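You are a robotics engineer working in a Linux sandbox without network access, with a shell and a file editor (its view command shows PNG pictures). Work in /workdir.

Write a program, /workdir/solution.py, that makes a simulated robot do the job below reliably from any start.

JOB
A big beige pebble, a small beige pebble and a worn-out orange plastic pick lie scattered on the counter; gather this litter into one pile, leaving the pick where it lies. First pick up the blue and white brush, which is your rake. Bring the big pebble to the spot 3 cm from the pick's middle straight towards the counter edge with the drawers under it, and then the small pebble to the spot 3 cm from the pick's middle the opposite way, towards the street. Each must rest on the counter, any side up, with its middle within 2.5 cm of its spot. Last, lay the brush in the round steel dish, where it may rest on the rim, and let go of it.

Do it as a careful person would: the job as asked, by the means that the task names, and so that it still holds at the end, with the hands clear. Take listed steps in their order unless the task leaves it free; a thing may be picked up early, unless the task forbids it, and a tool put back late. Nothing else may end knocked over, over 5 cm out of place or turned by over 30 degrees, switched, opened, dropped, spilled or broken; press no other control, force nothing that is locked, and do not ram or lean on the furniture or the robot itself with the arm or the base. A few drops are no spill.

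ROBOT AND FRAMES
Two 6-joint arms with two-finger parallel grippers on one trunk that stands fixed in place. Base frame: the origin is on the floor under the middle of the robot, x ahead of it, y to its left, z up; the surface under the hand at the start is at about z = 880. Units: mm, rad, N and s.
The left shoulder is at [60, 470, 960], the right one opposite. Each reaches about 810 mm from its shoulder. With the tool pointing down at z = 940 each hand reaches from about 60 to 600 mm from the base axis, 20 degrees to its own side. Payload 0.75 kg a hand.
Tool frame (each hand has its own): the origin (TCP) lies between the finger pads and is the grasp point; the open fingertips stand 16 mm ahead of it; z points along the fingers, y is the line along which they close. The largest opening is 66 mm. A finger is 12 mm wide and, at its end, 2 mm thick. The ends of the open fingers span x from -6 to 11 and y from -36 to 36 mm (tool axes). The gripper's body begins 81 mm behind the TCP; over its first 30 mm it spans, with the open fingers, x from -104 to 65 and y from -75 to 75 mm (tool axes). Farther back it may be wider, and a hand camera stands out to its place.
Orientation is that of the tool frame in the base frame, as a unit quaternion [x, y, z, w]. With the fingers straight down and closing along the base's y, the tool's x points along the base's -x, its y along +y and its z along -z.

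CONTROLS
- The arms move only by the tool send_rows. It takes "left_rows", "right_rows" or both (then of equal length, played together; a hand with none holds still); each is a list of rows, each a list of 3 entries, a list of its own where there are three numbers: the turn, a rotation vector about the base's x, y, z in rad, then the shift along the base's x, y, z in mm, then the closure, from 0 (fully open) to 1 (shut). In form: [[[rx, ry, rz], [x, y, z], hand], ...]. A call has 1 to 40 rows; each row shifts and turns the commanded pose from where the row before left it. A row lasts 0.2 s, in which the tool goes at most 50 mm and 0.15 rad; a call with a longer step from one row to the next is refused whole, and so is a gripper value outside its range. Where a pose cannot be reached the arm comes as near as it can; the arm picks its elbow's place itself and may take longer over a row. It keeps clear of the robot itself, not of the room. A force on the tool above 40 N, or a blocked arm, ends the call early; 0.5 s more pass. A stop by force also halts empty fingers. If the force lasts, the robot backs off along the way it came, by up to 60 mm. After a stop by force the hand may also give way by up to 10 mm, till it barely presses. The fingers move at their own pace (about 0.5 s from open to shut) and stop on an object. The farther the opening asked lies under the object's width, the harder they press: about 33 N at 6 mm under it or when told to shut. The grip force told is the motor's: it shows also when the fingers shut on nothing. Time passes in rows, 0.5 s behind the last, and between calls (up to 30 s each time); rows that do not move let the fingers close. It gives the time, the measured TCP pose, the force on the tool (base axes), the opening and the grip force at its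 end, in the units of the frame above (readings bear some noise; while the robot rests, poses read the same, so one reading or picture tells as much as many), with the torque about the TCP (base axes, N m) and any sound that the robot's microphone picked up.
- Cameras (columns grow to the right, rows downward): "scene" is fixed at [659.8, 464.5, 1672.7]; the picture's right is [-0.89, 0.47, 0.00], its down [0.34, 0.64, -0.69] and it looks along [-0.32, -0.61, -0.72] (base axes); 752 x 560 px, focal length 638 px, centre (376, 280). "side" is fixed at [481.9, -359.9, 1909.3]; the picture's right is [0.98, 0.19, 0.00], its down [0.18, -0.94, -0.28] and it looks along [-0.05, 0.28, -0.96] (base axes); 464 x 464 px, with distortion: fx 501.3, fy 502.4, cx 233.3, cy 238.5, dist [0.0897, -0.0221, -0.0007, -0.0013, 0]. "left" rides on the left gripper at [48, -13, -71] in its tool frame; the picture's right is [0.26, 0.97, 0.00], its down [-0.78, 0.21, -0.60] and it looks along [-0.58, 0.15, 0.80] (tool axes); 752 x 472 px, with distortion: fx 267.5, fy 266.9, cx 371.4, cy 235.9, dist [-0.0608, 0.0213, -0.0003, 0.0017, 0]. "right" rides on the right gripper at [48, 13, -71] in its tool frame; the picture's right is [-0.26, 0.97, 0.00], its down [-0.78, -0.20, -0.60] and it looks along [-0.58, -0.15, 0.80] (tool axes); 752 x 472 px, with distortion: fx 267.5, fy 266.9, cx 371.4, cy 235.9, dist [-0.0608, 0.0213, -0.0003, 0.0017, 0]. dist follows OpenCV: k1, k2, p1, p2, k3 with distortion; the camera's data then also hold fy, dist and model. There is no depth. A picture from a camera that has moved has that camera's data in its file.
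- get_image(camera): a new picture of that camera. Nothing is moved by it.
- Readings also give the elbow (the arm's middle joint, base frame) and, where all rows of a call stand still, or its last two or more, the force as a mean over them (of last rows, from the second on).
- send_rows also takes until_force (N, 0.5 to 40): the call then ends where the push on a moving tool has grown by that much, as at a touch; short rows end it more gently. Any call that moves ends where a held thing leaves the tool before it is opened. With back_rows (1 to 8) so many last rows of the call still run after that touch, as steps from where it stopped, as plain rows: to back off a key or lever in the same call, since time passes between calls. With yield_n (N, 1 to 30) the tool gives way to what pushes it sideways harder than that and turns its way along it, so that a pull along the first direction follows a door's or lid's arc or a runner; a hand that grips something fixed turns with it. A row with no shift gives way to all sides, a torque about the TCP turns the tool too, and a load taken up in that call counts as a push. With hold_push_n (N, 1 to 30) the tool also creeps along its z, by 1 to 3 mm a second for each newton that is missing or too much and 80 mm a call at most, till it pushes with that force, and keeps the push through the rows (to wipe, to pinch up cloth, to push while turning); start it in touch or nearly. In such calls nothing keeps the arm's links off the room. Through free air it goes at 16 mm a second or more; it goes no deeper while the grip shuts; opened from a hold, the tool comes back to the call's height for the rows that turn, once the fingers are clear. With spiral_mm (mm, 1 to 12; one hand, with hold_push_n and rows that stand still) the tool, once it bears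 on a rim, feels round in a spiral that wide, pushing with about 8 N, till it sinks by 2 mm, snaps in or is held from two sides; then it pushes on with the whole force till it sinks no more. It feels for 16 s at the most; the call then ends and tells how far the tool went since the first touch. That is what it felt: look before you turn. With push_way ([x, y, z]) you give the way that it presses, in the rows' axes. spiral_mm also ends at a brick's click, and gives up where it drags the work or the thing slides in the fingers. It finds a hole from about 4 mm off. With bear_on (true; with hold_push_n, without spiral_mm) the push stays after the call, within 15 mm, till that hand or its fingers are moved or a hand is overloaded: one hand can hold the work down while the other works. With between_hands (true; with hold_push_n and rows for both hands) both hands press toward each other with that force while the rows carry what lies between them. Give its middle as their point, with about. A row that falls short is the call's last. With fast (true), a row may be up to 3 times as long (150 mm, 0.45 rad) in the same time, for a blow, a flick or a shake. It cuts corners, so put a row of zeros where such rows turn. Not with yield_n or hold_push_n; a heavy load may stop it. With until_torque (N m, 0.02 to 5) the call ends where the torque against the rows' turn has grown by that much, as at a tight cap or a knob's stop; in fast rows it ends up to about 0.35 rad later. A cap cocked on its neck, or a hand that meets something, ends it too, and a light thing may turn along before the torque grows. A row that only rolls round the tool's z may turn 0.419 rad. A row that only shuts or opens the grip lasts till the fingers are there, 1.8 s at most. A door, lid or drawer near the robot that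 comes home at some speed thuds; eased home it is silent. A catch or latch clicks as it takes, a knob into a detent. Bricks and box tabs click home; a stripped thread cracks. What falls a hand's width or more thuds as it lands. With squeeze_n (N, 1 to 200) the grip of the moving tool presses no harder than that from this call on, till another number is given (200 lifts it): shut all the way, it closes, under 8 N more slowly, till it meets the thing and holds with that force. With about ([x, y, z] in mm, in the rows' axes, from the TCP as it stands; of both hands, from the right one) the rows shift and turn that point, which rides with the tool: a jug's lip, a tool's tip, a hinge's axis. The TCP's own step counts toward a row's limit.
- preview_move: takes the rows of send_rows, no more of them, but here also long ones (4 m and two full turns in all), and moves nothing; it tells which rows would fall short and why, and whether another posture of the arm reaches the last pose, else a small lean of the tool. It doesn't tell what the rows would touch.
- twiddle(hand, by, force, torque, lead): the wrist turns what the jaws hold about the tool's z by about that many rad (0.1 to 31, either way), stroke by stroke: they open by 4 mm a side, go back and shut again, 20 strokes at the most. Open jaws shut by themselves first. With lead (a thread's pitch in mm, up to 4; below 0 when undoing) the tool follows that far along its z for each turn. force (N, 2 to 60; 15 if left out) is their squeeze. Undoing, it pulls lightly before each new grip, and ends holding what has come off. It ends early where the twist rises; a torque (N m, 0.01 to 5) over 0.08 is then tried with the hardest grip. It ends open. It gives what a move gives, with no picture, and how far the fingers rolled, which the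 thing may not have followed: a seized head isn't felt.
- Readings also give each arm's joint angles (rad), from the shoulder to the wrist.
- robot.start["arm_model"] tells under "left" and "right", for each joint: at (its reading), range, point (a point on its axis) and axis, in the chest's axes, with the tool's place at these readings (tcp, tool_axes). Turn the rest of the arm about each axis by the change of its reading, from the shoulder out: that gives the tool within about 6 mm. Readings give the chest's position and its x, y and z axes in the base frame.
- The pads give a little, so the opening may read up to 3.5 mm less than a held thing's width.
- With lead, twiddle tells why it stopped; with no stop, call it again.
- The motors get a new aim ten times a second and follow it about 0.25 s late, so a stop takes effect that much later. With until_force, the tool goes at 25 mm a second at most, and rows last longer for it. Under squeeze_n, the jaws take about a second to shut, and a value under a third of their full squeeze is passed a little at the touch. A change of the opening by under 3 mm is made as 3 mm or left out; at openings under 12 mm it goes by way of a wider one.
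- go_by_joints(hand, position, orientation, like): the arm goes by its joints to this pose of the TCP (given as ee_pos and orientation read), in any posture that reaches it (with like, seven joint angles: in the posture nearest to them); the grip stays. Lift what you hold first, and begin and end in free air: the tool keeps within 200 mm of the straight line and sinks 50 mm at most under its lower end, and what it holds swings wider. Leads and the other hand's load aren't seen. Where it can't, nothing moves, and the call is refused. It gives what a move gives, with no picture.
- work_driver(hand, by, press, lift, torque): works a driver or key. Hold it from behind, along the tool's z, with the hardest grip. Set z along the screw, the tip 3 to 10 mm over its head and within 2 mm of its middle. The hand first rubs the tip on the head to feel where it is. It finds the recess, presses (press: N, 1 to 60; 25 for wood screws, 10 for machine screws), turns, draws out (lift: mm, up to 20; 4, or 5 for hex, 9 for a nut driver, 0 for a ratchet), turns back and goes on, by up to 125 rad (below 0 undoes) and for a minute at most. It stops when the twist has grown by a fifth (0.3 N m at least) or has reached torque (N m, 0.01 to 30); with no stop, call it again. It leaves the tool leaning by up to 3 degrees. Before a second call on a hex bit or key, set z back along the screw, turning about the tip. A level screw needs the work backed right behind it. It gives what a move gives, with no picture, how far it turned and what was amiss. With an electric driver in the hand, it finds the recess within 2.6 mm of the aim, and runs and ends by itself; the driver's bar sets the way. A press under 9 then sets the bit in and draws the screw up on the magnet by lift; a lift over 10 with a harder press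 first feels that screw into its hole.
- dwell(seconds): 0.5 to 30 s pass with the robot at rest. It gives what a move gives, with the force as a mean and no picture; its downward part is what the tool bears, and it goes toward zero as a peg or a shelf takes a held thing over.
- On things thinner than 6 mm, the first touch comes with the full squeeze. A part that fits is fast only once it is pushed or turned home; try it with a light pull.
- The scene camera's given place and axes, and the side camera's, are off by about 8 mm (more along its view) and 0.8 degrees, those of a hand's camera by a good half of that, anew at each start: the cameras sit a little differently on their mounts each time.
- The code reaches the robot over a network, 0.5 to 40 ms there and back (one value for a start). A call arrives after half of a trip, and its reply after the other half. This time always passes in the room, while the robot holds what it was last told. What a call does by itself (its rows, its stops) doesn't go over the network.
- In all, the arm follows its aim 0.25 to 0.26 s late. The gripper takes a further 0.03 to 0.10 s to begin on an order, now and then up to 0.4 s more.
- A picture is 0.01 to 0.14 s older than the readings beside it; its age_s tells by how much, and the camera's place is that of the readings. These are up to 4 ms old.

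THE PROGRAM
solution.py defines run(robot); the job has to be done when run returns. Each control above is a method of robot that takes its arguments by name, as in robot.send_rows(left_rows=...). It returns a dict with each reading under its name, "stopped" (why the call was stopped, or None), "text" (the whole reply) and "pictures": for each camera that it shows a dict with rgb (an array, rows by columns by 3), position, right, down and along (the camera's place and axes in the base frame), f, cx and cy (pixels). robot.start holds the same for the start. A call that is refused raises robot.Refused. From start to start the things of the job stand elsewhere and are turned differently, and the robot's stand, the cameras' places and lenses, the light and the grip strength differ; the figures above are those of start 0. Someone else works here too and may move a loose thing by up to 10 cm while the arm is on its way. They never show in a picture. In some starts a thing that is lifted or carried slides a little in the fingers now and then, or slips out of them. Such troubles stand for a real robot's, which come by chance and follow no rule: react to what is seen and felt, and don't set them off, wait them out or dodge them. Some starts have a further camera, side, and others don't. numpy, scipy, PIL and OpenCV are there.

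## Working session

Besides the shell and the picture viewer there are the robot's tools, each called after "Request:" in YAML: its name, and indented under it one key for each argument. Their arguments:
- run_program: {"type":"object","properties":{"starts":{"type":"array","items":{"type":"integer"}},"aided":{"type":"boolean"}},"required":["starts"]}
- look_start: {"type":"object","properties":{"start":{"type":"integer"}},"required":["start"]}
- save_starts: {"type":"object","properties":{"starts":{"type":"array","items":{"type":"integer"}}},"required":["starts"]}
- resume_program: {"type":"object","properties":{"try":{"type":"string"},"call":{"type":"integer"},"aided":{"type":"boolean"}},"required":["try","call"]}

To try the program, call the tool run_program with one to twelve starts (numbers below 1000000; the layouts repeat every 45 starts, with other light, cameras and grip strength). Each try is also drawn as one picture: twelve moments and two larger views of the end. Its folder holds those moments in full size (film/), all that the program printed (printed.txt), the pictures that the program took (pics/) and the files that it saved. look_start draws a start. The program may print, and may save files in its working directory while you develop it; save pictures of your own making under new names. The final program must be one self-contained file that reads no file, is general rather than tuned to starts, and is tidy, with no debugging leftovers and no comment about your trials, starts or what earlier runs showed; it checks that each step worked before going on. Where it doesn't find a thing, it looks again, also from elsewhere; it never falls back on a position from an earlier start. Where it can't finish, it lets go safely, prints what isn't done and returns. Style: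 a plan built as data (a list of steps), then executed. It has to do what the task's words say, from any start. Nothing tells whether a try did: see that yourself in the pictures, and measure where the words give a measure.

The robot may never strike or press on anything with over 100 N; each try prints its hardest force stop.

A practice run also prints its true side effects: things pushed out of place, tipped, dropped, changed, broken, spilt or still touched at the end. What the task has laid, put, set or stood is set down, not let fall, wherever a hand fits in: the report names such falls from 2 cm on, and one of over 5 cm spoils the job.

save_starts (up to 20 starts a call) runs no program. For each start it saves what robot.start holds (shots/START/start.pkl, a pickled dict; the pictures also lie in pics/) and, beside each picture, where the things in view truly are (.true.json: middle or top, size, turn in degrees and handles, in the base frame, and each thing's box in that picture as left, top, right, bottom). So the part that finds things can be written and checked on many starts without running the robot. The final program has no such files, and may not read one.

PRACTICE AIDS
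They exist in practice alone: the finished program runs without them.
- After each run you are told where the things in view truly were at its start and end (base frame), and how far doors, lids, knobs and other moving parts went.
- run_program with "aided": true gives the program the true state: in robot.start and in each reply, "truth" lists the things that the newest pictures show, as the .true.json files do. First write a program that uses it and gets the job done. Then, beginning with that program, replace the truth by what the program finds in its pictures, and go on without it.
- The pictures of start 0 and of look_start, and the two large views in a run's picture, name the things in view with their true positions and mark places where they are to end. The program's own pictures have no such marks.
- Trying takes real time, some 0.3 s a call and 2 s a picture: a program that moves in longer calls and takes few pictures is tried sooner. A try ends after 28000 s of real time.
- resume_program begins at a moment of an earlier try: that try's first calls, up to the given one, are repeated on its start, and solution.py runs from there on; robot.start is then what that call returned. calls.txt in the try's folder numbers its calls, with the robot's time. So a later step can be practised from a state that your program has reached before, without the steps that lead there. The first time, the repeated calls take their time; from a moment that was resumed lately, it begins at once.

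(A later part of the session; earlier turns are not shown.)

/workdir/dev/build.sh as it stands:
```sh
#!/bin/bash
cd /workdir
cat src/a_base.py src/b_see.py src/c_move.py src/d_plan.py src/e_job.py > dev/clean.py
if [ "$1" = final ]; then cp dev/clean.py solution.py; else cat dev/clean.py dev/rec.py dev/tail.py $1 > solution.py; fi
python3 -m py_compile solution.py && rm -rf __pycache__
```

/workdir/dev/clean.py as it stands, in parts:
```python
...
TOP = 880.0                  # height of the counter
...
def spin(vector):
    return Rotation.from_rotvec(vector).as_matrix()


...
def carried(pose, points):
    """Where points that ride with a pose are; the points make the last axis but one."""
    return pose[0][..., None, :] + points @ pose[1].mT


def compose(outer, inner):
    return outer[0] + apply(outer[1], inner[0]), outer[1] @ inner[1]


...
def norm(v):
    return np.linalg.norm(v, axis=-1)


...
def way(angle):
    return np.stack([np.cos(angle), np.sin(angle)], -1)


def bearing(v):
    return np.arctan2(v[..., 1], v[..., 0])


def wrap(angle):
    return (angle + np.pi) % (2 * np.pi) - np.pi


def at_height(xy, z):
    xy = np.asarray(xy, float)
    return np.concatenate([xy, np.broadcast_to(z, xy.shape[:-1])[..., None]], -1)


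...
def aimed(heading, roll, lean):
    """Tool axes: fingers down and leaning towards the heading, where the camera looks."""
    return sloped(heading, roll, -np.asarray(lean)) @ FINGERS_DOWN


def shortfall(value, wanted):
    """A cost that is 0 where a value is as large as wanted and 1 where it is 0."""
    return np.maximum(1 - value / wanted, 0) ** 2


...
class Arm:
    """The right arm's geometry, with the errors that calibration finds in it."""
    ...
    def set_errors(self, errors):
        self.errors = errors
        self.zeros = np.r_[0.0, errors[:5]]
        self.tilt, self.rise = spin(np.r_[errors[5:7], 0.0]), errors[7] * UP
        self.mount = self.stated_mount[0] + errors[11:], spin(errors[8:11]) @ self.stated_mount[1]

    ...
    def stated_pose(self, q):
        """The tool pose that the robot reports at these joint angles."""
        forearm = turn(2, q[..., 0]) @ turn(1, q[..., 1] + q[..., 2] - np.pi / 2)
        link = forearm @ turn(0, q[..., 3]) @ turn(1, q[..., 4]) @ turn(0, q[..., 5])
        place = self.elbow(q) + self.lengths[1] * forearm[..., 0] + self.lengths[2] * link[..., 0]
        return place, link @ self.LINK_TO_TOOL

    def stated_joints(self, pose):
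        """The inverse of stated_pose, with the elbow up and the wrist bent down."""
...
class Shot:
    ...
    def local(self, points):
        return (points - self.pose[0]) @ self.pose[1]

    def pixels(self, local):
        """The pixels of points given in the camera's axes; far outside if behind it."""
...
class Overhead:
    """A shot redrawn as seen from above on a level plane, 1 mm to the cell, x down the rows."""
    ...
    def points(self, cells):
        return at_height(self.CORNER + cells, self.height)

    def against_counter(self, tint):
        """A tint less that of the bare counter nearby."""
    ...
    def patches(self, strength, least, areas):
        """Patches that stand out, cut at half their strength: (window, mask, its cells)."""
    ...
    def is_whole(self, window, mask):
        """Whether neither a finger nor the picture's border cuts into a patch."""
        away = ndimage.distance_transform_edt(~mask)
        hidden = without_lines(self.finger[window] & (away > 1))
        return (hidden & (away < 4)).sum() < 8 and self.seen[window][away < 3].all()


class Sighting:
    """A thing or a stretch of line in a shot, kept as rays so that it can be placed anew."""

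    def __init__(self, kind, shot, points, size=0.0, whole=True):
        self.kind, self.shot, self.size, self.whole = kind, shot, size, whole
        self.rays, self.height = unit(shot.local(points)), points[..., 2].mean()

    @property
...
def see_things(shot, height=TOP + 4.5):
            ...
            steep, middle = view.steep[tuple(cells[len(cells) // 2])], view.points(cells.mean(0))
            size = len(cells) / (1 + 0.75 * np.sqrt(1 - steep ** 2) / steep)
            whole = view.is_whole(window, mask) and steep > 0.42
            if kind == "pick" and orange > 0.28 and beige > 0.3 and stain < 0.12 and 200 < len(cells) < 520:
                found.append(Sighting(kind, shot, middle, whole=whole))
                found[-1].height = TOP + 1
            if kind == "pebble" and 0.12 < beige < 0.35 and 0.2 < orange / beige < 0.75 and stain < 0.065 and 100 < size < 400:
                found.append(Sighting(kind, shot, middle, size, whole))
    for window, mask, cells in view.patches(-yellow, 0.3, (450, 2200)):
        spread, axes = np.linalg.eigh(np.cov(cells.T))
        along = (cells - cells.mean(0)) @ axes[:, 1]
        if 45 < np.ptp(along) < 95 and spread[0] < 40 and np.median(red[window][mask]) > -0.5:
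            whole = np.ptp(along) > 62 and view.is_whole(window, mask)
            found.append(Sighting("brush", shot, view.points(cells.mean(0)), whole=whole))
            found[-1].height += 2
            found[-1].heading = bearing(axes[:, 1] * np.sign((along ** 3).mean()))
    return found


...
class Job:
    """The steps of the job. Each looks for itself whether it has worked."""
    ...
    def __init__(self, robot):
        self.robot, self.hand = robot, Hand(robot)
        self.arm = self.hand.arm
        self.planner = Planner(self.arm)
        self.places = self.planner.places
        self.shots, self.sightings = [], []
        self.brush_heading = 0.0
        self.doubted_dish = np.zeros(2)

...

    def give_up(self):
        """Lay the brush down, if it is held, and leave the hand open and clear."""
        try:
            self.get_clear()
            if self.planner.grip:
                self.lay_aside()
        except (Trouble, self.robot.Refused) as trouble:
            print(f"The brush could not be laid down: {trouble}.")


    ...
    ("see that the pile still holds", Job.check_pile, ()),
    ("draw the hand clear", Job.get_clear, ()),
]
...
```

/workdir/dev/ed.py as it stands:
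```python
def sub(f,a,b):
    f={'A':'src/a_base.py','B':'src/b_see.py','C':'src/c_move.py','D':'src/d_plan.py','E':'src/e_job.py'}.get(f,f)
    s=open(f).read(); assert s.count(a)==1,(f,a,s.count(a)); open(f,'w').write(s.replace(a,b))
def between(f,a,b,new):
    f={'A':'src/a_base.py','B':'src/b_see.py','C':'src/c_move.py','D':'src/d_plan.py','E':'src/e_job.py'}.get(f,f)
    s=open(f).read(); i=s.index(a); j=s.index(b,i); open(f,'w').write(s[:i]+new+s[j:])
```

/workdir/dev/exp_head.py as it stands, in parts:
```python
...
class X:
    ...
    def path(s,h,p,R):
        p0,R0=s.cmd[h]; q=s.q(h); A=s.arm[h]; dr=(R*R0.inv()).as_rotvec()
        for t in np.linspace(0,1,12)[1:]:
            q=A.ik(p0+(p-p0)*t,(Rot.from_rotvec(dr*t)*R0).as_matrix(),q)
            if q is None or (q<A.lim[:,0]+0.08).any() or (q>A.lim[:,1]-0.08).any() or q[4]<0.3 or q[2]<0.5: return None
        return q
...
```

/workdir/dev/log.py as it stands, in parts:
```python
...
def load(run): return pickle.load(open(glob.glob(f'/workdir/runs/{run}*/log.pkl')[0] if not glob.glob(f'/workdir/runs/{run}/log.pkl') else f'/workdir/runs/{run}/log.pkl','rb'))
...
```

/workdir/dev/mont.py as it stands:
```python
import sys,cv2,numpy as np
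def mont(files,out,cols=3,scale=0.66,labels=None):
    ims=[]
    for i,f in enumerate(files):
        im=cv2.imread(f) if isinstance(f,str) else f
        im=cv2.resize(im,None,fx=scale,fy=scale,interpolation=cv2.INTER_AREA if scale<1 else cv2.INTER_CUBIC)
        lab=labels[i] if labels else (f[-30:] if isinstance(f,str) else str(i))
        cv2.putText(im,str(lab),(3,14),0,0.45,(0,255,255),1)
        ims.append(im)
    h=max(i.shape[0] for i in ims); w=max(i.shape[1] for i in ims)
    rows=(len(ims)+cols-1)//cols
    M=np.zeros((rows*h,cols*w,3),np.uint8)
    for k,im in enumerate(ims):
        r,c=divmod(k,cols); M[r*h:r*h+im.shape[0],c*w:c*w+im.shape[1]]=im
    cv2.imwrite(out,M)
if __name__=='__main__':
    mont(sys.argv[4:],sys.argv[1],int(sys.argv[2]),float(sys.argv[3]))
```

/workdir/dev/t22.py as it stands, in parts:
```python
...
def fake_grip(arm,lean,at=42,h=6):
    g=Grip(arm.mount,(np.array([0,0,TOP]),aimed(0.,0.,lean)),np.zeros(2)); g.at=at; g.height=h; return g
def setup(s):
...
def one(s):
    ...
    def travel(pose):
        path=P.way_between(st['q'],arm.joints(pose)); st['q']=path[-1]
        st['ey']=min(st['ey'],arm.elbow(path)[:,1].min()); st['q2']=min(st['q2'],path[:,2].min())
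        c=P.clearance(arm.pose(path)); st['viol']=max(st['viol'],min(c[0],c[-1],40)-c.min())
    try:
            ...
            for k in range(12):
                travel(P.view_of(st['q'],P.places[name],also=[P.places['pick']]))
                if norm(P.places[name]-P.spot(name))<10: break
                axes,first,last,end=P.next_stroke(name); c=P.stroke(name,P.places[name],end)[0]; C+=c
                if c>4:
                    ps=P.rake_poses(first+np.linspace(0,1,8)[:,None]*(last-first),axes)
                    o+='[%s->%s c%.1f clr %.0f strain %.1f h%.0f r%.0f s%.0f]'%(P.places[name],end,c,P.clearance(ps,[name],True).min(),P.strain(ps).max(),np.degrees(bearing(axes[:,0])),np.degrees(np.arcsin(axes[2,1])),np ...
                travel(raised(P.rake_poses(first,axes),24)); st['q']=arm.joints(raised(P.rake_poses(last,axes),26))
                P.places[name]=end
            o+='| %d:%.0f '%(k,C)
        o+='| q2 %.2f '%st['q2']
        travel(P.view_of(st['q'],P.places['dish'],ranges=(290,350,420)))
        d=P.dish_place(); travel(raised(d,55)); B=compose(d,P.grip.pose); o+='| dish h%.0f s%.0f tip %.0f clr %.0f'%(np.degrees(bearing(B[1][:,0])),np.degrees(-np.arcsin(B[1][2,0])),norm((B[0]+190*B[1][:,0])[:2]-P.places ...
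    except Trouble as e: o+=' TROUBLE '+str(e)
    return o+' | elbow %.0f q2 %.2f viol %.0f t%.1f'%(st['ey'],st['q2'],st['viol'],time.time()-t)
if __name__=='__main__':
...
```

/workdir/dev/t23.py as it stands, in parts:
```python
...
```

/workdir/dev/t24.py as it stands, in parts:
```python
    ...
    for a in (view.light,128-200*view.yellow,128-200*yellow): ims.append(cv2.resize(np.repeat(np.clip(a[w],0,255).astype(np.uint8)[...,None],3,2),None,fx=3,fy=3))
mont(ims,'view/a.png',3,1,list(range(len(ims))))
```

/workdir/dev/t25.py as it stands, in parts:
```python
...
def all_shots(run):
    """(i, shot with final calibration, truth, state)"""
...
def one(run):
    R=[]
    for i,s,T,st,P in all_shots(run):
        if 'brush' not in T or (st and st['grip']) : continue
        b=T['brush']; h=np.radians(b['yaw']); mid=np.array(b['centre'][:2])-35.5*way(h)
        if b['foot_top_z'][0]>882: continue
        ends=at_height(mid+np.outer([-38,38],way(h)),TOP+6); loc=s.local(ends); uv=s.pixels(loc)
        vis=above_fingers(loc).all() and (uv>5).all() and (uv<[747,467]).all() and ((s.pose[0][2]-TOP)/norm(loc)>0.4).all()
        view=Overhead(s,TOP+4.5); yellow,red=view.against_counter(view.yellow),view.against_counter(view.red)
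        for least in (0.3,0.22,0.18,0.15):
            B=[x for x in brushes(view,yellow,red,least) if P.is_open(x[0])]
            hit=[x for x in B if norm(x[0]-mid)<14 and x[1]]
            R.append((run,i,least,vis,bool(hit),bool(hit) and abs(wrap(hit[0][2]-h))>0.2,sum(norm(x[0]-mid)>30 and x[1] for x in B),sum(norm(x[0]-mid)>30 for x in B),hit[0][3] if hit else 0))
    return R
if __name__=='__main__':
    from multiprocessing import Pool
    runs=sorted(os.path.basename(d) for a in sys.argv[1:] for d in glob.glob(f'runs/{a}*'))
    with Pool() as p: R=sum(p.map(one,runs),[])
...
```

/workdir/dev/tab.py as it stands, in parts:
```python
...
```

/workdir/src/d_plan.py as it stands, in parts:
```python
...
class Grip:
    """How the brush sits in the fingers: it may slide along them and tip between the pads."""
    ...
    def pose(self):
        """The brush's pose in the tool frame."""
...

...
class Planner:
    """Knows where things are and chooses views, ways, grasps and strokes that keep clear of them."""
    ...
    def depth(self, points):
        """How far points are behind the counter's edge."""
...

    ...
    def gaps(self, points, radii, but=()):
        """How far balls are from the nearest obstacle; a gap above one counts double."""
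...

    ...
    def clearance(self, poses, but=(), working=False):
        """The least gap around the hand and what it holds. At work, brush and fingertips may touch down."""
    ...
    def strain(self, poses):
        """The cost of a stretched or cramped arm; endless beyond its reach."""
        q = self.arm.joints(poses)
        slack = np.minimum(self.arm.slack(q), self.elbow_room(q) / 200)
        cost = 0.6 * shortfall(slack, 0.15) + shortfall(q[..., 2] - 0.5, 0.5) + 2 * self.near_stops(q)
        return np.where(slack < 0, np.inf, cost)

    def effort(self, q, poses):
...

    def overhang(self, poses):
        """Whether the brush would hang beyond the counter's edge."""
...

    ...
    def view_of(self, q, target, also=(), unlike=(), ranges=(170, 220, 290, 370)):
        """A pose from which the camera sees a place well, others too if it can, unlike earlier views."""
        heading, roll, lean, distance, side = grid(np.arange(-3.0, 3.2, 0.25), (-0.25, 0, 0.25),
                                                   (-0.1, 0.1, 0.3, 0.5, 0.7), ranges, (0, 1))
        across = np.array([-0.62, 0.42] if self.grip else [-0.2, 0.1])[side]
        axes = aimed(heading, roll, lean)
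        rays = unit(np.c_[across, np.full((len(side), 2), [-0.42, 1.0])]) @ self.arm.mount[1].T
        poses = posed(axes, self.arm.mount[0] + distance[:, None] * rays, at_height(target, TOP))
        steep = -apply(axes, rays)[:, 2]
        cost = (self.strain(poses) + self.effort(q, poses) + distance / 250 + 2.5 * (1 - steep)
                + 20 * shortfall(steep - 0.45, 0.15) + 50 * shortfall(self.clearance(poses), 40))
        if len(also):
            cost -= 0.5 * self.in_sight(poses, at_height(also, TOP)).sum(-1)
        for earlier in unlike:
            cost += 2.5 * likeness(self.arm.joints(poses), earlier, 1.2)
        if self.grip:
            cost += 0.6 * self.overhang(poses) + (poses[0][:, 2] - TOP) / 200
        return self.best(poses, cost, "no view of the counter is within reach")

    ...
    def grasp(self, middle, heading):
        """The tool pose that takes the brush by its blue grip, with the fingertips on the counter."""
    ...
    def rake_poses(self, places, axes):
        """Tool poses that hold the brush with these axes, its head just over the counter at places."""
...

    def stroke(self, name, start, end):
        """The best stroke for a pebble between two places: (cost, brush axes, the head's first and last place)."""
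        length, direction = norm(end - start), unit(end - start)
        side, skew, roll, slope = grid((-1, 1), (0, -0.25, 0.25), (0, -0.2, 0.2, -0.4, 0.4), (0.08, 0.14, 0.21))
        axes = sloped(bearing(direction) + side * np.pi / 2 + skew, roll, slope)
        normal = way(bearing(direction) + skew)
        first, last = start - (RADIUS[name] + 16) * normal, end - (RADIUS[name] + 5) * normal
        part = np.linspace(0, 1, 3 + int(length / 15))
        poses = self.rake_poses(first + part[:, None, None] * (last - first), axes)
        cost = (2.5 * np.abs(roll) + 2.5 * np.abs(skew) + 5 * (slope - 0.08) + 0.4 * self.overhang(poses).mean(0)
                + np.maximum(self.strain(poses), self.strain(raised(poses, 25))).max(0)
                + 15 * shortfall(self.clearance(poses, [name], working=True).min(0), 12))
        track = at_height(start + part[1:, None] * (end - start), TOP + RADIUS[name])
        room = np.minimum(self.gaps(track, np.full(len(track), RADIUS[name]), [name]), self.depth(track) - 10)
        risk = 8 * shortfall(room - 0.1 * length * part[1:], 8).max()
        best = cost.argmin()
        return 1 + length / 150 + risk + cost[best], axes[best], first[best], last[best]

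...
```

```bash
cd /workdir && cat > dev/t26.py <<'E'
exec(open('dev/t25.py').read().split("def one")[0])
want=collections.defaultdict(list)
for a in sys.argv[1:]:
    r,i=a.split(':'); want[r.replace('_','_start')].append(int(i))
ims=[];labs=[]
for run in want:
  for i,s,T,st,P in all_shots(run):
    if i not in want[run]: continue
    b=T['brush']; h=np.radians(b['yaw']); mid=np.array(b['centre'][:2])-35.5*way(h)
    g=np.stack(np.meshgrid(np.arange(-80,150,0.5),np.arange(-30,30,0.5)),-1)
    pts=at_height(mid+g[...,:1]*way(h)+g[...,1:]*way(h+np.pi/2),TOP+5)
    u,v=np.moveaxis(s.pixels(s.local(pts)).astype(np.float32),-1,0)
    ims.append(cv2.remap(s.rgb,u,v,cv2.INTER_LINEAR)[...,::-1]); labs.append(run[-2:]+':%d'%i)
mont(ims,'view/a.png',3,1,labs)
E
python3 dev/t26.py 011_51:42 011_55:24 011_57:27 012_29:36 012_33:28 012_49:108 012_49:111 012_51:41 012_61:48 010_23:76 010_3:9 011_57:24 010_0:50 010_9:78 011_52:18 011_52:31 011_56:58 011_64:18 012_29:58 012_29:62 012_35:31 012_42:3 012_51:56 012_7:3
```

```text
(no output)
```

View /workdir/view/a.png

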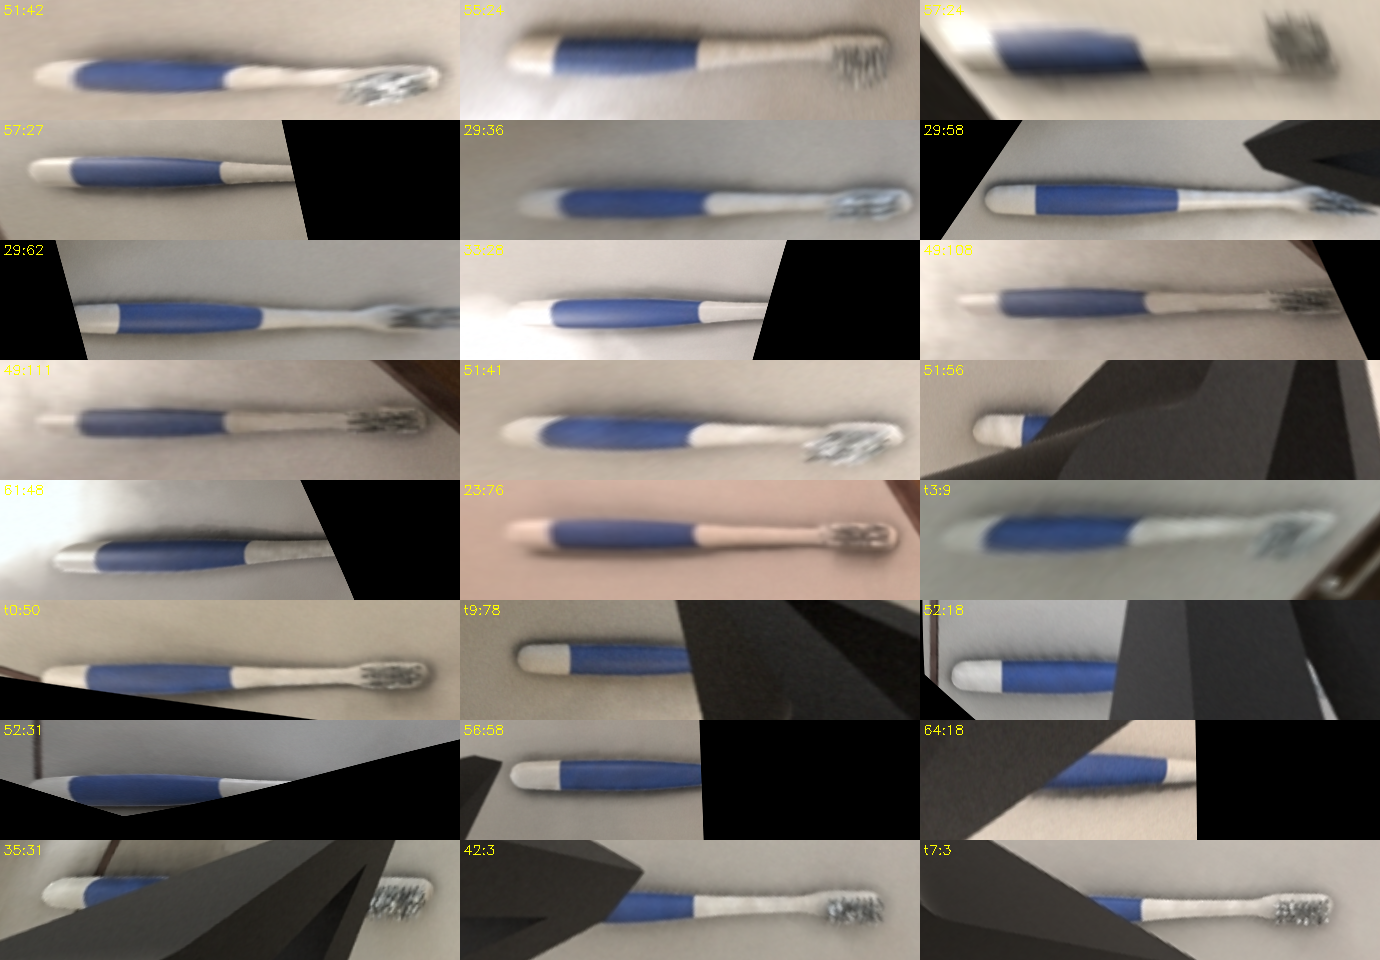

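```bash
cd /workdir && cat > dev/t27.py <<'E'
exec(open('dev/t25.py').read().split("def one")[0])
def one(run):
    R=[]
    for i,s,T,st,P in all_shots(run):
        if 'brush' not in T or (st and st['grip']) : continue
        b=T['brush']; h=np.radians(b['yaw']); mid=np.array(b['centre'][:2])-35.5*way(h)
        up=b['foot_top_z'][0]>882 or b['centre'][2]>900
        view=Overhead(s,TOP+(47 if up else 4.5)); yellow=view.against_counter(view.yellow)
        for window,mask,cells in view.patches(-yellow,0.2,(450,2200)):
            spread,axes=np.linalg.eigh(np.cov(cells.T)); ax=axes[:,1]*np.sign(axes[:,1]@way(h)); along=(cells-cells.mean(0))@ax
            if 62<np.ptp(along)<95 and spread[0]<40 and norm(view.points(cells.mean(0))[:2]-mid)<25 and view.is_whole(window,mask):
                a=along-(along.max()+along.min())/2; Lh=np.ptp(along)/2
                f=[(along**3).mean()/1000]
                for lo,hi in ((10,26),(14,29),(18,30),(5,30)):
                    w=np.clip(np.minimum(np.abs(a)-lo,hi-np.abs(a))/3,0,1)
                    f.append(-(w*np.sign(a)).sum()/w.sum())
                R.append((run,i,up,f))
    return R
if __name__=='__main__':
    from multiprocessing import Pool
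    runs=sorted(os.path.basename(d) for a in sys.argv[1:] for d in glob.glob(f'runs/{a}*'))
    with Pool() as p: R=sum(p.map(one,runs),[])
    F=np.array([r[3] for r in R]); np.set_printoptions(precision=3)
    print(len(F),(F<0).sum(0)); print(np.percentile(F,[0,1,3,10,50,90],axis=0))
    for r in R:
        if min(r[3][1:])<0.01: print(r[:3],np.array(r[3]))
E
time OMP_NUM_THREADS=1 python3 dev/t27.py 010 011 012
```

```text
388 [11 11 10 10 11]
[[-0.574 -0.07  -0.133 -0.202 -0.075]
 [-0.191 -0.02  -0.02  -0.02  -0.02 ]
 [ 0.014  0.001  0.006  0.014  0.002]
 [ 0.262  0.026  0.036  0.044  0.025]
 [ 0.574  0.058  0.076  0.09   0.059]
 [ 0.825  0.088  0.109  0.131  0.087]]
('010_start23', 76, False) [0.037 0.003 0.004 0.011 0.004]
('010_start3', 9, False) [0.014 0.    0.011 0.016 0.002]
('010_start8', 37, False) [0.027 0.002 0.009 0.016 0.002]
('010_start9', 44, False) [0.082 0.004 0.012 0.02  0.006]
('011_start49', 24, False) [0.119 0.007 0.022 0.032 0.013]
('011_start51', 42, False) [-0.373 -0.035 -0.037 -0.028 -0.032]
('011_start51', 45, False) [0.014 0.003 0.006 0.003 0.002]
('011_start55', 24, False) [-0.055 -0.014 -0.008 -0.002 -0.008]
('011_start57', 24, False) [-0.206 -0.025 -0.017 -0.014 -0.026]
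('011_start57', 27, False) [-0.148 -0.018 -0.021 -0.02  -0.015]
('011_start64', 24, False) [0.104 0.008 0.013 0.021 0.011]
('012_start29', 36, False) [-0.188 -0.019 -0.016 -0.011 -0.019]
('012_start33', 28, False) [-0.574 -0.07  -0.133 -0.202 -0.075]
('012_start49', 108, False) [-0.128 -0.012 -0.02  -0.021 -0.013]
('012_start49', 111, False) [-0.255 -0.031 -0.028 -0.032 -0.027]
('012_start51', 9, False) [0.148 0.007 0.017 0.028 0.018]
('012_start51', 41, False) [-0.126 -0.012 -0.014 -0.009 -0.008]
('012_start55', 24, False) [-0.021 -0.007  0.005  0.019 -0.003]
('012_start61', 48, False) [-0.067 -0.014 -0.01  -0.005 -0.008]
('012_start64', 24, False) [0.027 0.009 0.015 0.021 0.002]
real	0m57.805s
user	1m39.962s
sys	0m8.912s
```

```bash
cd /workdir && cat > dev/t27.py <<'E'
exec(open('dev/t25.py').read().split("def one")[0])
def streak(view,start,direction):
    along,across=np.mgrid[68:125:2,-12:13]
    cells=np.moveaxis(start+along[...,None]*direction+across[...,None]*np.array([-direction[1],direction[0]]),-1,0)
    light=ndimage.map_coordinates(view.light*view.seen,cells,order=1)
    rows=light[light.min(1)>0.3*view.white]
    if len(rows)<5: return np.nan
    return np.median(np.abs(np.diff(np.log(rows[:,::3]),2,axis=1)).max(1))
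def one(run):
    R=[]
    for i,s,T,st,P in all_shots(run):
        if 'brush' not in T or (st and st['grip']) : continue
        b=T['brush']; h=np.radians(b['yaw']); mid=np.array(b['centre'][:2])-35.5*way(h)
        up=b['foot_top_z'][0]>882 or b['centre'][2]>900
        view=Overhead(s,TOP+(47 if up else 4.5)); yellow=view.against_counter(view.yellow)
        for window,mask,cells in view.patches(-yellow,0.2,(450,2200)):
            spread,axes=np.linalg.eigh(np.cov(cells.T)); ax=axes[:,1]*np.sign(axes[:,1]@way(h)); along=(cells-cells.mean(0))@ax
            if 62<np.ptp(along)<95 and spread[0]<40 and norm(view.points(cells.mean(0))[:2]-mid)<25 and view.is_whole(window,mask):
                R.append((run,i,up,[(along**3).mean()/1000,streak(view,cells.mean(0),ax),streak(view,cells.mean(0),-ax)]))
    return R
if __name__=='__main__':
    from multiprocessing import Pool
    runs=sorted(os.path.basename(d) for a in sys.argv[1:] for d in glob.glob(f'runs/{a}*'))
    with Pool() as p: R=sum(p.map(one,runs),[])
    pickle.dump(R,open('/tmp/t27.pkl','wb'))
    np.set_printoptions(precision=3)
    for up in (False,True):
        F=np.array([r[3] for r in R if r[2]==up]); print(up,len(F),np.isnan(F).sum(0)); print(np.nanpercentile(F,[0,1,3,10,50,90,97,100],axis=0))
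    for r in R:
        if r[3][0]<0.15 or r[3][2]>r[3][1]: print(r[:3],np.array(r[3]))
E
time OMP_NUM_THREADS=1 python3 dev/t27.py 010 011 012
```

```text
False 376 [  0  55 157]
[[-0.574  0.059  0.009]
 [-0.193  0.105  0.01 ]
 [ 0.014  0.172  0.011]
 [ 0.259  0.268  0.013]
 [ 0.58   0.491  0.024]
 [ 0.83   0.729  0.081]
 [ 0.894  0.883  0.6  ]
 [ 1.079  1.143  1.226]]
True 12 [0 0 3]
[[0.283 0.085 0.015]
 [0.285 0.096 0.015]
 [0.29  0.118 0.016]
 [0.31  0.206 0.016]
 [0.398 0.534 0.022]
 [0.48  0.593 0.307]
 [0.623 0.622 0.453]
 [0.692 0.636 0.516]]
('010_start0', 3, False) [0.576 0.402 0.497]
('010_start0', 75, False) [0.429 0.518 1.055]
('010_start0', 78, False) [0.611 0.618 1.226]
('010_start0', 88, False) [0.56  0.867 1.116]
('010_start23', 29, False) [0.131 0.426 0.014]
('010_start23', 76, False) [0.037 0.419 0.011]
('010_start3', 9, False) [0.014 0.306 0.019]
('010_start8', 34, False) [0.128 0.713 0.02 ]
('010_start8', 37, False) [0.027 0.667 0.018]
('010_start9', 44, False) [0.082 0.729 0.054]
('011_start49', 24, False) [0.119 0.34  0.023]
('011_start51', 21, False) [0.356 0.463 0.582]
('011_start51', 42, False) [-0.373  0.544  0.019]
('011_start51', 45, False) [0.014 0.777 0.024]
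('011_start55', 24, False) [-0.055  0.437  0.019]
('011_start57', 24, False) [-0.206  0.172    nan]
('011_start57', 27, False) [-0.148    nan  0.025]
('011_start63', 311, False) [0.742 0.473 0.61 ]
('011_start64', 24, False) [0.104 0.328 0.019]
('012_start29', 36, False) [-0.188  0.518  0.029]
('012_start33', 28, False) [-0.574    nan  0.048]
('012_start44', 309, False) [0.437 0.389 0.644]
('012_start49', 108, False) [-0.128  0.362  0.026]
('012_start49', 111, False) [-0.255  0.428  0.038]
('012_start51', 9, False) [0.148 0.377 0.018]
('012_start51', 41, False) [-0.126  0.478  0.02 ]
('012_start51', 284, True) [0.389 0.085 0.516]
('012_start55', 24, False) [-0.021  0.432  0.016]
('012_start61', 48, False) [-0.067    nan  0.036]
('012_start64', 24, False) [0.027 0.402 0.022]
real	1m2.365s
user	1m46.462s
sys	0m10.024s
```

```bash
cd /workdir && python3 - <<'E'
exec(open('dev/ed.py').read())
sub('B','''        return (hidden & (away < 4)).sum() < 8 and self.seen[window][away < 3].all()
''','''        return (hidden & (away < 4)).sum() < 8 and self.seen[window][away < 3].all()

    def is_bare(self, cell, heading):
        """Whether plain counter shows where the neck and head of a brush with this heading would be."""
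        along, across = np.mgrid[68:125:2, -12:13:3]
        cells = cell + along[..., None] * way(heading) + across[..., None] * way(heading + np.pi / 2)
        light = ndimage.map_coordinates(self.light * self.seen, np.moveaxis(cells, -1, 0), order=1)
        rows = np.log(light[light.min(1) > 0.3 * self.white])
        return len(rows) > 4 and np.median(np.abs(np.diff(rows, 2)).max(1)) < 0.06
''')
between('B','    for window, mask, cells in view.patches(-yellow, 0.3, (450, 2200)):','    return found','''    for window, mask, cells in view.patches(-yellow, 0.2, (450, 2200)):
        middle = cells.mean(0)
        spread, axes = np.linalg.eigh(np.cov(cells.T))
        along, heading = (cells - middle) @ axes[:, 1], bearing(axes[:, 1])
        if 45 < np.ptp(along) < 95 and spread[0] < 40 and np.median(red[window][mask]) > -0.5:
            # The grip tapers towards the head, and the counter is bare behind the tail.
            taper = (along ** 3).mean() / 700
            ahead = taper + view.is_bare(middle, heading + np.pi) - view.is_bare(middle, heading)
            whole = np.ptp(along) > 62 and view.is_whole(window, mask)
            found.append(Sighting("brush", shot, view.points(middle), whole=whole))
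            found[-1].height += 2
            found[-1].heading = heading + np.pi * (ahead < 0)
''')
E
dev/build.sh; python3 - <<'E'
import pickle,numpy as np
R=pickle.load(open('/tmp/t27.pkl','rb')); F=np.array([r[3] for r in R])
sc=F[:,0]/0.7+(F[:,2]<0.06)-1*(F[:,1]<0.06)
print([(R[i][:2],F[i].round(2)) for i in np.where(sc<0.2)[0]])
E
for r in 49 61 64 7; do python3 dev/log.py 012_start$r 50 130 1 | grep -v "^.*find big" | awk '{k=$0; sub(/^.*br /,"",k); if(k!=p) print; p=k}' | head -4 | cut -c1-150; echo; done
```

```text
[(('011_start57', 24), array([-0.21,  0.17,   nan])), (('012_start12', 40), array([0.54, 0.06,  nan])), (('012_start33', 28), array([-0.57,   nan,  0.05]))]
 51  83s look z1088 w46.0  br 299,-268,888 y-130 t0 foot0 
 83 130s rows 14 close 0.30 w 46.0 F [-22.5, -25.7, -5.7] stopped in row 4 (right hand): the force on the tool passed its limit at 40 N (the readings 
 88 138s look z1142 w46.0  br 299,-268,888 y-130 t0 foot0 

 52  81s look z1054 w66.0  br 332,-265,888 y-116 t0 foot0 
 76 106s look z970 w46.1  br 406,-262,888 y-102 t0 foot0 
105 152s look z963 w13.7 grip 34.8 43.4 br 435,54,947 y28 t17 foot46 
108 157s look z960 w13.7 grip 35.1 43.4 br 370,57,935 y126 t23 foot18 

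 52  81s look z1071 w65.9  br 317,-284,888 y-78 t0 foot0 
 76 103s look z978 w46.1  br 344,-225,888 y-73 t0 foot0 
102 137s look z980 w13.7 grip 32.5 42.6 br 305,108,957 y33 t19 foot44 
104 137s STROKE big [283.3  25.2]->[276.7 -61.4] h-4 r0 s5 

 50  72s look z959 w66.0  br 439,-350,888 y180 t0 foot0 
 77 101s look z969 w46.0  br 447,-447,888 y-162 t0 foot0 
100 125s look z944 w13.8 grip 3.1 43.2 br 405,-406,936 y-138 t2 foot46 
110 134s laid br 407,-406,888 y-137 t0 foot0 
```

```bash
cd /workdir && python3 - <<'E'
exec(open('dev/ed.py').read())
sub('D','+ shortfall(q[..., 2] - 0.5, 0.5) + 2','+ 1.5 * shortfall(q[..., 2] - 0.5, 0.5) + 2')
sub('D','cost = (self.strain(poses) + self.effort(q, poses) + distance / 250','cost = (4 * self.strain(poses) + self.effort(q, poses) + distance / 250')
sub('E','''        self.brush_heading = 0.0
''','''        self.home = self.hand.q
        self.brush_heading = 0.0
''')
sub('E','''    def give_up(self):''','''    def go_home(self):
        self.hand.closure = self.OPEN
        self.travel(self.arm.pose(self.home))

    def give_up(self):''')
sub('E','("draw the hand clear", Job.get_clear, ()),','("draw the hand clear", Job.go_home, ()),')
E
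OMP_NUM_THREADS=1 python3 dev/t22.py | sed 's/\[\[[^]]*\]->[^]]*\][^]]*\]//g' | awk '{print}' | cut -c1-150; python3 dev/t23.py | grep -n -- "[^c]-"
```

```text
 0 lean 0.45 clr 2 regrasp 0.60 | 3:7 | 4:7 | q2 0.57 | dish h0 s8 tip 50 clr 23 | elbow -480 q2 0.57 viol 0 t10.9
 1 lean 0.48 clr 55 | 3:6 | 2:4 | q2 0.64 | dish h-28 s17 tip 56 clr 30 | elbow -419 q2 0.64 viol 0 t6.2
 2 lean 0.53 clr 53 | 2:3 | 2:5 | q2 1.05 | dish h-5 s8 tip 50 clr 28 | elbow -531 q2 1.05 viol 0 t7.0
 3 lean 0.60 clr 49 | 2:3 | 3:6 | q2 1.05 | dish h0 s8 tip 44 clr 20 | elbow -490 q2 0.73 viol 0 t7.0
 4 lean 0.56 clr 52 | 6:15 | 4:7 | q2 0.62 | dish h0 s8 tip 50 clr 20 | elbow -447 q2 0.62 viol 0 t16.8
 5 lean 0.58 clr 52 | 3:5 | 3:5 | q2 0.76 | dish h0 s8 tip 44 clr 20 | elbow -511 q2 0.76 viol 0 t6.0
 6 lean 0.48 clr 55 | 5:13 | 2:4 | q2 0.75 | dish h5 s17 tip 56 clr 40 | elbow -478 q2 0.75 viol 0 t6.5
 7 lean 0.15 clr 19 regrasp 0.55 | 8:12 | 5:11 | q2 0.69 | dish h0 s17 tip 56 clr 34 | elbow -451 q2 0.69 viol 0 t17.3
 8 lean 0.48 clr 55 | 2:3 | 5:43 | q2 0.64 | dish h-18 s17 tip 56 clr 32 | elbow -468 q2 0.64 viol 0 t31.2
 9 lean 0.53 clr 41 | 2:4 | 2:3 | q2 0.94 | dish h-5 s8 tip 50 clr 27 | elbow -440 q2 0.94 viol 0 t4.0
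10 lean 0.48 clr 55 | 3:6 | 3:4 | q2 0.85 | dish h-23 s17 tip 56 clr 46 | elbow -516 q2 0.85 viol 4 t5.3
11 lean 0.52 clr 54 | 3:6 | 2:5 | q2 0.77 | dish h-5 s8 tip 56 clr 27 | elbow -441 q2 0.77 viol 0 t8.1
12 lean 0.18 clr 43 regrasp 0.48 | 2:3 | 2:7 | q2 0.73 | dish h-9 s17 tip 56 clr 49 | elbow -410 q2 0.73 viol 0 t7.2
13 lean 0.52 clr 54 | 3:4 | 6:11 | q2 1.01 | dish h0 s17 tip 56 clr 43 | elbow -452 q2 1.01 viol 0 t16.9
14 lean 0.48 clr 55 | 2:3 | 3:8 | q2 0.91 | dish h-18 s17 tip 56 clr 60 | elbow -520 q2 0.91 viol 0 t9.7
15 lean 0.52 clr 54 | 3:6 | 3:5 | q2 0.88 | dish h9 s14 tip 56 clr 32 | elbow -460 q2 0.75 viol 0 t9.7
16 lean 0.60 clr 51 | 3:5 | 3:6 | q2 0.94 | dish h0 s8 tip 56 clr 26 | elbow -411 q2 0.78 viol 0 t8.0
17 lean 0.03 clr 18 regrasp 0.48 | 2:4 | 2:5 | q2 0.81 | dish h-32 s17 tip 56 clr 32 | elbow -415 q2 0.81 viol 0 t6.8
18 lean 0.54 clr 52 | 4:6 | 3:7 | q2 0.94 | dish h0 s8 tip 56 clr 21 | elbow -489 q2 0.94 viol 0 t16.6
19 lean 0.56 clr 53 | 2:3 | 3:7 | q2 0.97 | dish h0 s8 tip 50 clr 20 | elbow -422 q2 0.94 viol 0 t4.7
20 lean 0.38 clr 19 | 4:11 | 1:2 | q2 0.97 | dish h-14 s17 tip 56 clr 34 | elbow -471 q2 0.97 viol 0 t7.8
21 lean 0.09 clr 57 regrasp 0.54 | 4:7 | 3:5 | q2 0.81 | dish h0 s8 tip 56 clr 21 | elbow -492 q2 0.81 viol 0 t7.8
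22 lean 0.10 clr 58 regrasp 0.50 | 3:5 | 3:6 | q2 0.76 | dish h-5 s11 tip 56 clr 27 | elbow -488 q2 0.76 viol 0 t7.3
23 lean -0.01 clr 56 regrasp 0.49 | 4:5 | 4:45 | q2 0.93 | dish h0 s14 tip 56 clr 23 | elbow -457 q2 0.93 viol 0 t5.5
24 lean 0.38 clr 20 | 2:3 | 3:6 | q2 0.72 | dish h0 s14 tip 56 clr 24 | elbow -495 q2 0.72 viol 0 t4.1
25 lean 0.48 clr 25 | 4:9 | 3:6 | q2 0.62 | dish h0 s17 tip 56 clr 32 | elbow -421 q2 0.62 viol 0 t19.8
26 lean 0.48 clr 33 | 4:9 | 3:6 | q2 0.88 | dish h-23 s17 tip 56 clr 39 | elbow -460 q2 0.88 viol 0 t21.7
27 lean 0.57 clr 52 | 3:5 | 3:5 | q2 1.12 | dish h0 s17 tip 56 clr 28 | elbow -471 q2 0.75 viol 0 t4.3
28 lean 0.48 clr 55 | 2:4 | 3:6 | q2 0.87 | dish h5 s17 tip 56 clr 33 | elbow -467 q2 0.87 viol 0 t7.6
29 lean 0.43 clr 18 | 2:3 | 3:15 | q2 0.97 | dish h-18 s17 tip 56 clr 51 | elbow -431 q2 0.97 viol 0 t14.5
30 lean 0.57 clr 52 | 3:6 | 2:3 | q2 0.95 | dish h0 s8 tip 44 clr 20 | elbow -445 q2 0.95 viol 0 t4.1
31 lean 0.48 clr 45 | 2:5 | 4:7 | q2 1.10 | dish h-14 s17 tip 56 clr 30 | elbow -510 q2 1.08 viol 0 t14.6
32 lean 0.60 clr 51 | 3:6 | 2:3 | q2 0.83 | dish h0 s11 tip 56 clr 20 | elbow -445 q2 0.83 viol 0 t4.0
33 lean 0.45 clr 56 regrasp 0.60 | 2:2 | 4:8 | q2 0.81 | dish h0 s8 tip 44 clr 20 | elbow -415 q2 0.81 viol 0 t9.1
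34 lean 0.56 clr 53 | 3:8 | 2:3 | q2 0.88 | dish h5 s11 tip 56 clr 29 | elbow -421 q2 0.77 viol 0 t11.3
35 lean -0.07 clr 20 regrasp 0.48 | 3:4 | 5:10 | q2 0.75 | dish h-5 s17 tip 56 clr 36 | elbow -469 q2 0.75 viol 0 t6.8
36 lean 0.48 clr 55 | 3:7 | 3:6 | q2 0.85 | dish h-9 s17 tip 56 clr 39 | elbow -419 q2 0.85 viol 0 t11.7
37 lean 0.48 clr 42 | 4:7 | 3:8 | q2 0.66 | dish h-9 s17 tip 56 clr 55 | elbow -450 q2 0.66 viol 0 t18.6
38 lean 0.48 clr 55 | 3:6 | 2:3 | q2 0.94 | dish h-5 s17 tip 56 clr 32 | elbow -431 q2 0.94 viol 0 t5.7
39 lean 0.60 clr 51 | 4:8 | 3:4 | q2 0.86 | dish h0 s11 tip 56 clr 28 | elbow -516 q2 0.76 viol 0 t9.8
40 lean 0.48 clr 55 | 2:3 | 3:8 | q2 0.96 | dish h-23 s17 tip 56 clr 35 | elbow -411 q2 0.96 viol 0 t16.0
41 lean 0.50 clr 52 | 3:6 | 2:4 | q2 0.91 | dish h-5 s11 tip 56 clr 28 | elbow -478 q2 0.91 viol 0 t6.3
42 lean 0.28 clr 21 regrasp 0.48 | 4:8 | 5:8 | q2 0.97 | dish h-23 s17 tip 56 clr 32 | elbow -514 q2 0.95 viol 5 t7.9
43 lean 0.51 clr 54 | 3:6 | 3:5 | q2 0.83 | dish h0 s14 tip 56 clr 22 | elbow -459 q2 0.83 viol 0 t8.6
44 lean 0.03 clr 19 regrasp 0.48 | 6:10 | 3:6 | q2 0.91 | dish h-5 s17 tip 56 clr 30 | elbow -528 q2 0.91 viol 0 t11.6
4:240       ++      ++      ++      ++      ++      ++      ++     c--
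5:360      c++     c++     c++      ++     c++     c++     c--     c--
9:240       ++      ++      ++      ++      ++      ++      ++     c--
10:360      c++     c++     c++      ++     c++     c++     c--     c--
14:240       ++      ++      ++      ++      ++      ++      ++     c--
15:360      c++     c++     c++      ++     c++     c-+     c--     c--
19:240       ++      ++      ++      ++      ++      ++      ++     c--
20:360      c++     c++     c++      ++     c++     c++     c--     c--
24:240       ++      ++      ++      ++      ++      ++      ++     c--
25:360      c++     c++     c++      ++     c++     c++     c--     c--
29:240       ++      ++      ++      ++      ++      ++      ++     c--
30:360      c++     c++     c++      ++     c++     c++     c--     c--
```

```bash
cd /workdir && cat > dev/t28.py <<'E'
exec(open('dev/log.py').read().split("if __name__")[0])
import os
tot=np.zeros(4)
for d in sorted(sum((glob.glob(f'runs/{a}*') for a in sys.argv[1:]),[])):
    L=load(os.path.basename(d)); arm=Arm(L[0][2]); P=Planner(arm); g=None; q=None; n=np.zeros(4); hs=[]
    for nm,k,r in L:
        if 'errors' in k:
            arm.set_errors(k['errors']); P.edge=k['edge']; P.places=k['places']
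            if k['grip']:
                g=Grip(arm.mount,(np.array([0,0,TOP]),aimed(0.,0.,k['grip'][0])),np.zeros(2)); g.at,g.height=k['grip'][1:3]
            else: g=None
        if nm=='send_rows' and 'right_rows' in k:
            if g and q is not None:
                p,ax=arm.stated_pose(q)
                for row in k['right_rows']:
                    p=p+row[1]; ax=spin(row[0])@ax
                    pose=arm.pose(arm.stated_joints((p,ax))); B=carried(compose(pose,g.pose),np.array([[85.,0,0],[180,0,0],[5,0,0]]))
                    n+=[1,P.depth(B[0])<15,B[:,2].min()-TOP>50,P.depth(B[0])<0]; hs.append(B[0,2]-TOP)
            q=arm.stated_joints((np.array(r['right_ee_pos']),Rotation.from_quat(r['right_orientation']).as_matrix()))
    if n[0]: print(os.path.basename(d),n,'over %.0f%%'%(100*n[1]/n[0]),'height',np.percentile(hs,[50,90,100])); tot+=n
print(tot/tot[0]*100)
E
python3 dev/t28.py 012 010
```

```text
010_start0 [630. 117. 196. 104.] over 19% height [ 50.4 159.  265.7]
010_start23 [586.   0. 226.   0.] over 0% height [ 48.5 136.7 236.5]
010_start3 [372.  15. 137.   5.] over 4% height [ 52.  174.9 305.6]
010_start5 [522.  38. 165.  25.] over 7% height [ 51.  122.2 241.8]
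010_start8 [623.   0. 205.   0.] over 0% height [ 59.9 130.6 213. ]
010_start9 [460.   0. 177.   0.] over 0% height [ 59.9 119.2 230.9]
012_start12 [427.  16. 153.  12.] over 4% height [ 54.6 112.6 190.4]
012_start29 [438.   0. 196.   0.] over 0% height [ 54.1 132.8 301.3]
012_start33 [505.  52. 172.  47.] over 10% height [ 42.4 110.5 262.6]
012_start35 [623.   2. 139.   0.] over 0% height [ 39.2 104.9 248.4]
012_start42 [683.  74. 196.  59.] over 11% height [ 41.9 118.2 217.7]
012_start44 [787.   0. 217.   0.] over 0% height [ 52.7 103.8 220.6]
012_start49 [673.   0. 215.   0.] over 0% height [ 43.9 126.3 250.7]
012_start51 [471.  91. 147.  41.] over 19% height [ 39.6  95.  234.5]
012_start55 [582.  66. 192.  41.] over 11% height [ 54.6 133.  279.2]
012_start61 [451.   0. 131.   0.] over 0% height [ 50.3 101.2 237.1]
012_start64 [449.  43. 148.  40.] over 10% height [ 52.9 124.2 207.1]
012_start7 [786.  32. 189.   9.] over 4% height [ 33.9 102.9 215.6]
[100.    5.4  31.8   3.8]
```

```bash
cd /workdir && python3 - <<'E'
exec(open('dev/ed.py').read())
sub('dev/t22.py','''        c=P.clearance(arm.pose(path));''','''        if P.grip: st['n']+=len(path); st['over']+=P.overhang(arm.pose(path)).sum()
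        c=P.clearance(arm.pose(path));''')
sub('dev/t22.py','ey=0,','n=0,over=0,ey=0,')
sub('dev/t22.py','''                P.places[name]=end
''','''                ps=P.rake_poses(first+np.linspace(0,1,int(norm(last-first)/7)+12)[:,None]*(last-first),axes); st['n']+=len(ps[0]); st['over']+=P.overhang(ps).sum()
                P.places[name]=end
''')
sub('dev/t22.py',"return o+' | elbow","return o+' ROWS %d OVER %d'%(st['n'],st['over'])+' | elbow")
E
OMP_NUM_THREADS=1 python3 dev/t22.py > /tmp/a.txt; awk '{for(i=1;i<=NF;i++){if($i=="ROWS")r+=$(i+1); if($i=="OVER")o+=$(i+1)}} END{print r,o,o/r}' /tmp/a.txt
sed -i 's/0.4 \* self.overhang(poses).mean(0)/1.5 * self.overhang(poses).mean(0)/; s/cost += 0.6 \* self.overhang(poses)/cost += 2 * self.overhang(poses)/' src/d_plan.py
OMP_NUM_THREADS=1 python3 dev/t22.py > /tmp/b.txt; awk '{for(i=1;i<=NF;i++){if($i=="ROWS")r+=$(i+1); if($i=="OVER")o+=$(i+1)}} END{print r,o,o/r}' /tmp/b.txt; paste <(grep -o "ROWS [0-9]* OVER [0-9]*" /tmp/a.txt) <(grep -o "ROWS [0-9]* OVER [0-9]*" /tmp/b.txt) | cat -n | awk '$5>20 || $9>20'; grep -c TROUBLE /tmp/b.txt
```

```text
13424 1202 0.0895411
13579 598 0.0440386
     1	ROWS 349 OVER 94	ROWS 407 OVER 35
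     2	ROWS 294 OVER 75	ROWS 294 OVER 75
     3	ROWS 172 OVER 27	ROWS 172 OVER 27
     6	ROWS 291 OVER 25	ROWS 291 OVER 25
     7	ROWS 302 OVER 50	ROWS 368 OVER 5
    11	ROWS 314 OVER 80	ROWS 337 OVER 26
    14	ROWS 411 OVER 31	ROWS 411 OVER 31
    16	ROWS 295 OVER 41	ROWS 267 OVER 4
    20	ROWS 268 OVER 35	ROWS 268 OVER 35
    22	ROWS 402 OVER 103	ROWS 375 OVER 15
    23	ROWS 333 OVER 68	ROWS 379 OVER 12
    25	ROWS 261 OVER 29	ROWS 286 OVER 0
    31	ROWS 230 OVER 38	ROWS 256 OVER 19
    33	ROWS 259 OVER 90	ROWS 326 OVER 60
    35	ROWS 236 OVER 38	ROWS 229 OVER 21
    39	ROWS 269 OVER 63	ROWS 221 OVER 34
    40	ROWS 343 OVER 22	ROWS 353 OVER 0
    42	ROWS 298 OVER 63	ROWS 305 OVER 30
    43	ROWS 436 OVER 77	ROWS 469 OVER 60
    44	ROWS 281 OVER 63	ROWS 254 OVER 35
0
```

```bash
cd /workdir && dev/build.sh && cat > dev/t29.py <<'E'
exec(open('dev/t22.py').read().split("def one")[0])
import glob,os
rng=np.random.default_rng(0)
def attempt(P,mid,h):
    try:
        g=P.grasp(mid,h); return None
    except Trouble: return 'mid %s depth %.0f h %.0f near %s'%(mid,P.depth(mid),np.degrees(wrap(h)),{k:int(norm(v-mid)) for k,v in P.places.items() if norm(v-mid)<110})
n=bad=0
for s in range(45):
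    arm,P,mid,h=setup(s)
    for k in range(12):
        h2=h+rng.uniform(-0.4,0.4); c=mid+35.5*way(h)+rng.uniform(50,100)*way(rng.uniform(0,7)); m=c-35.5*way(h2)
        pts=c+np.outer(np.linspace(-95,95,12),way(h2))
        if P.depth(c)<25 or P.gaps(at_height(pts,TOP+6),np.full(12,8.)).min()<3 : continue
        n+=1; o=attempt(P,m,h2)
        if o: bad+=1; print('moved',s,o)
print(n,bad)
n=bad=0
for d in sorted(glob.glob('runs/012*')+glob.glob('runs/010*')):
    L=pickle.load(open(d+'/log.pkl','rb')); arm=Arm(L[0][2]); P=Planner(arm); P.headroom=0
    for nm,k,r in L:
        if 'errors' in k and k['grip'] and rng.random()<0.35:
            arm.set_errors(k['errors']); P.edge=k['edge']; P.places=k['places']; g=fake_grip(arm,*k['grip'][:3])
            B=compose(arm.pose(k['q']),g.pose); h=bearing(B[1][:,0])+rng.normal(0,0.15); m=(B[0]+60*B[1][:,0])[:2]+rng.normal(0,10,2)
            if P.depth(m+25*way(h))<0 or B[0][2]>TOP+150: continue
            n+=1; o=attempt(P,m,h)
            if o: bad+=1; print('dropped',d[-2:],o)
print(n,bad)
E
python3 dev/t29.py
```

```text
moved 0 mid [ 580. -265.] depth 297 h -101 near {}
moved 0 mid [ 572. -239.] depth 289 h -102 near {}
moved 7 mid [ 514. -395.] depth 231 h -171 near {}
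moved 30 mid [ 419. -368.] depth 186 h -164 near {}
415 4
dropped t0 mid [447.  32.] depth 154 h -19 near {}
dropped t0 mid [440.  35.] depth 147 h -20 near {}
dropped t0 mid [ 553. -186.] depth 261 h -94 near {'small': 89}
dropped t9 mid [275. 146.] depth 51 h 17 near {'big': 104}
dropped 12 mid [344. 174.] depth 113 h 24 near {'small': 106}
dropped 12 mid [361. 136.] depth 129 h 28 near {'small': 96}
dropped 49 mid [329. 137.] depth 95 h 8 near {'big': 97, 'small': 50}
dropped 51 mid [249.  89.] depth 29 h -174 near {}
dropped 51 mid [209. 163.] depth -10 h 27 near {'big': 106}
dropped 51 mid [224. 110.] depth 4 h -5 near {'big': 108}
dropped 51 mid [211. 117.] depth -9 h -9 near {}
dropped t7 mid [297.  81.] depth 6 h -12 near {}
dropped t7 mid [382. 149.] depth 91 h 0 near {}
dropped t7 mid [392.  62.] depth 101 h -16 near {}
635 14
```

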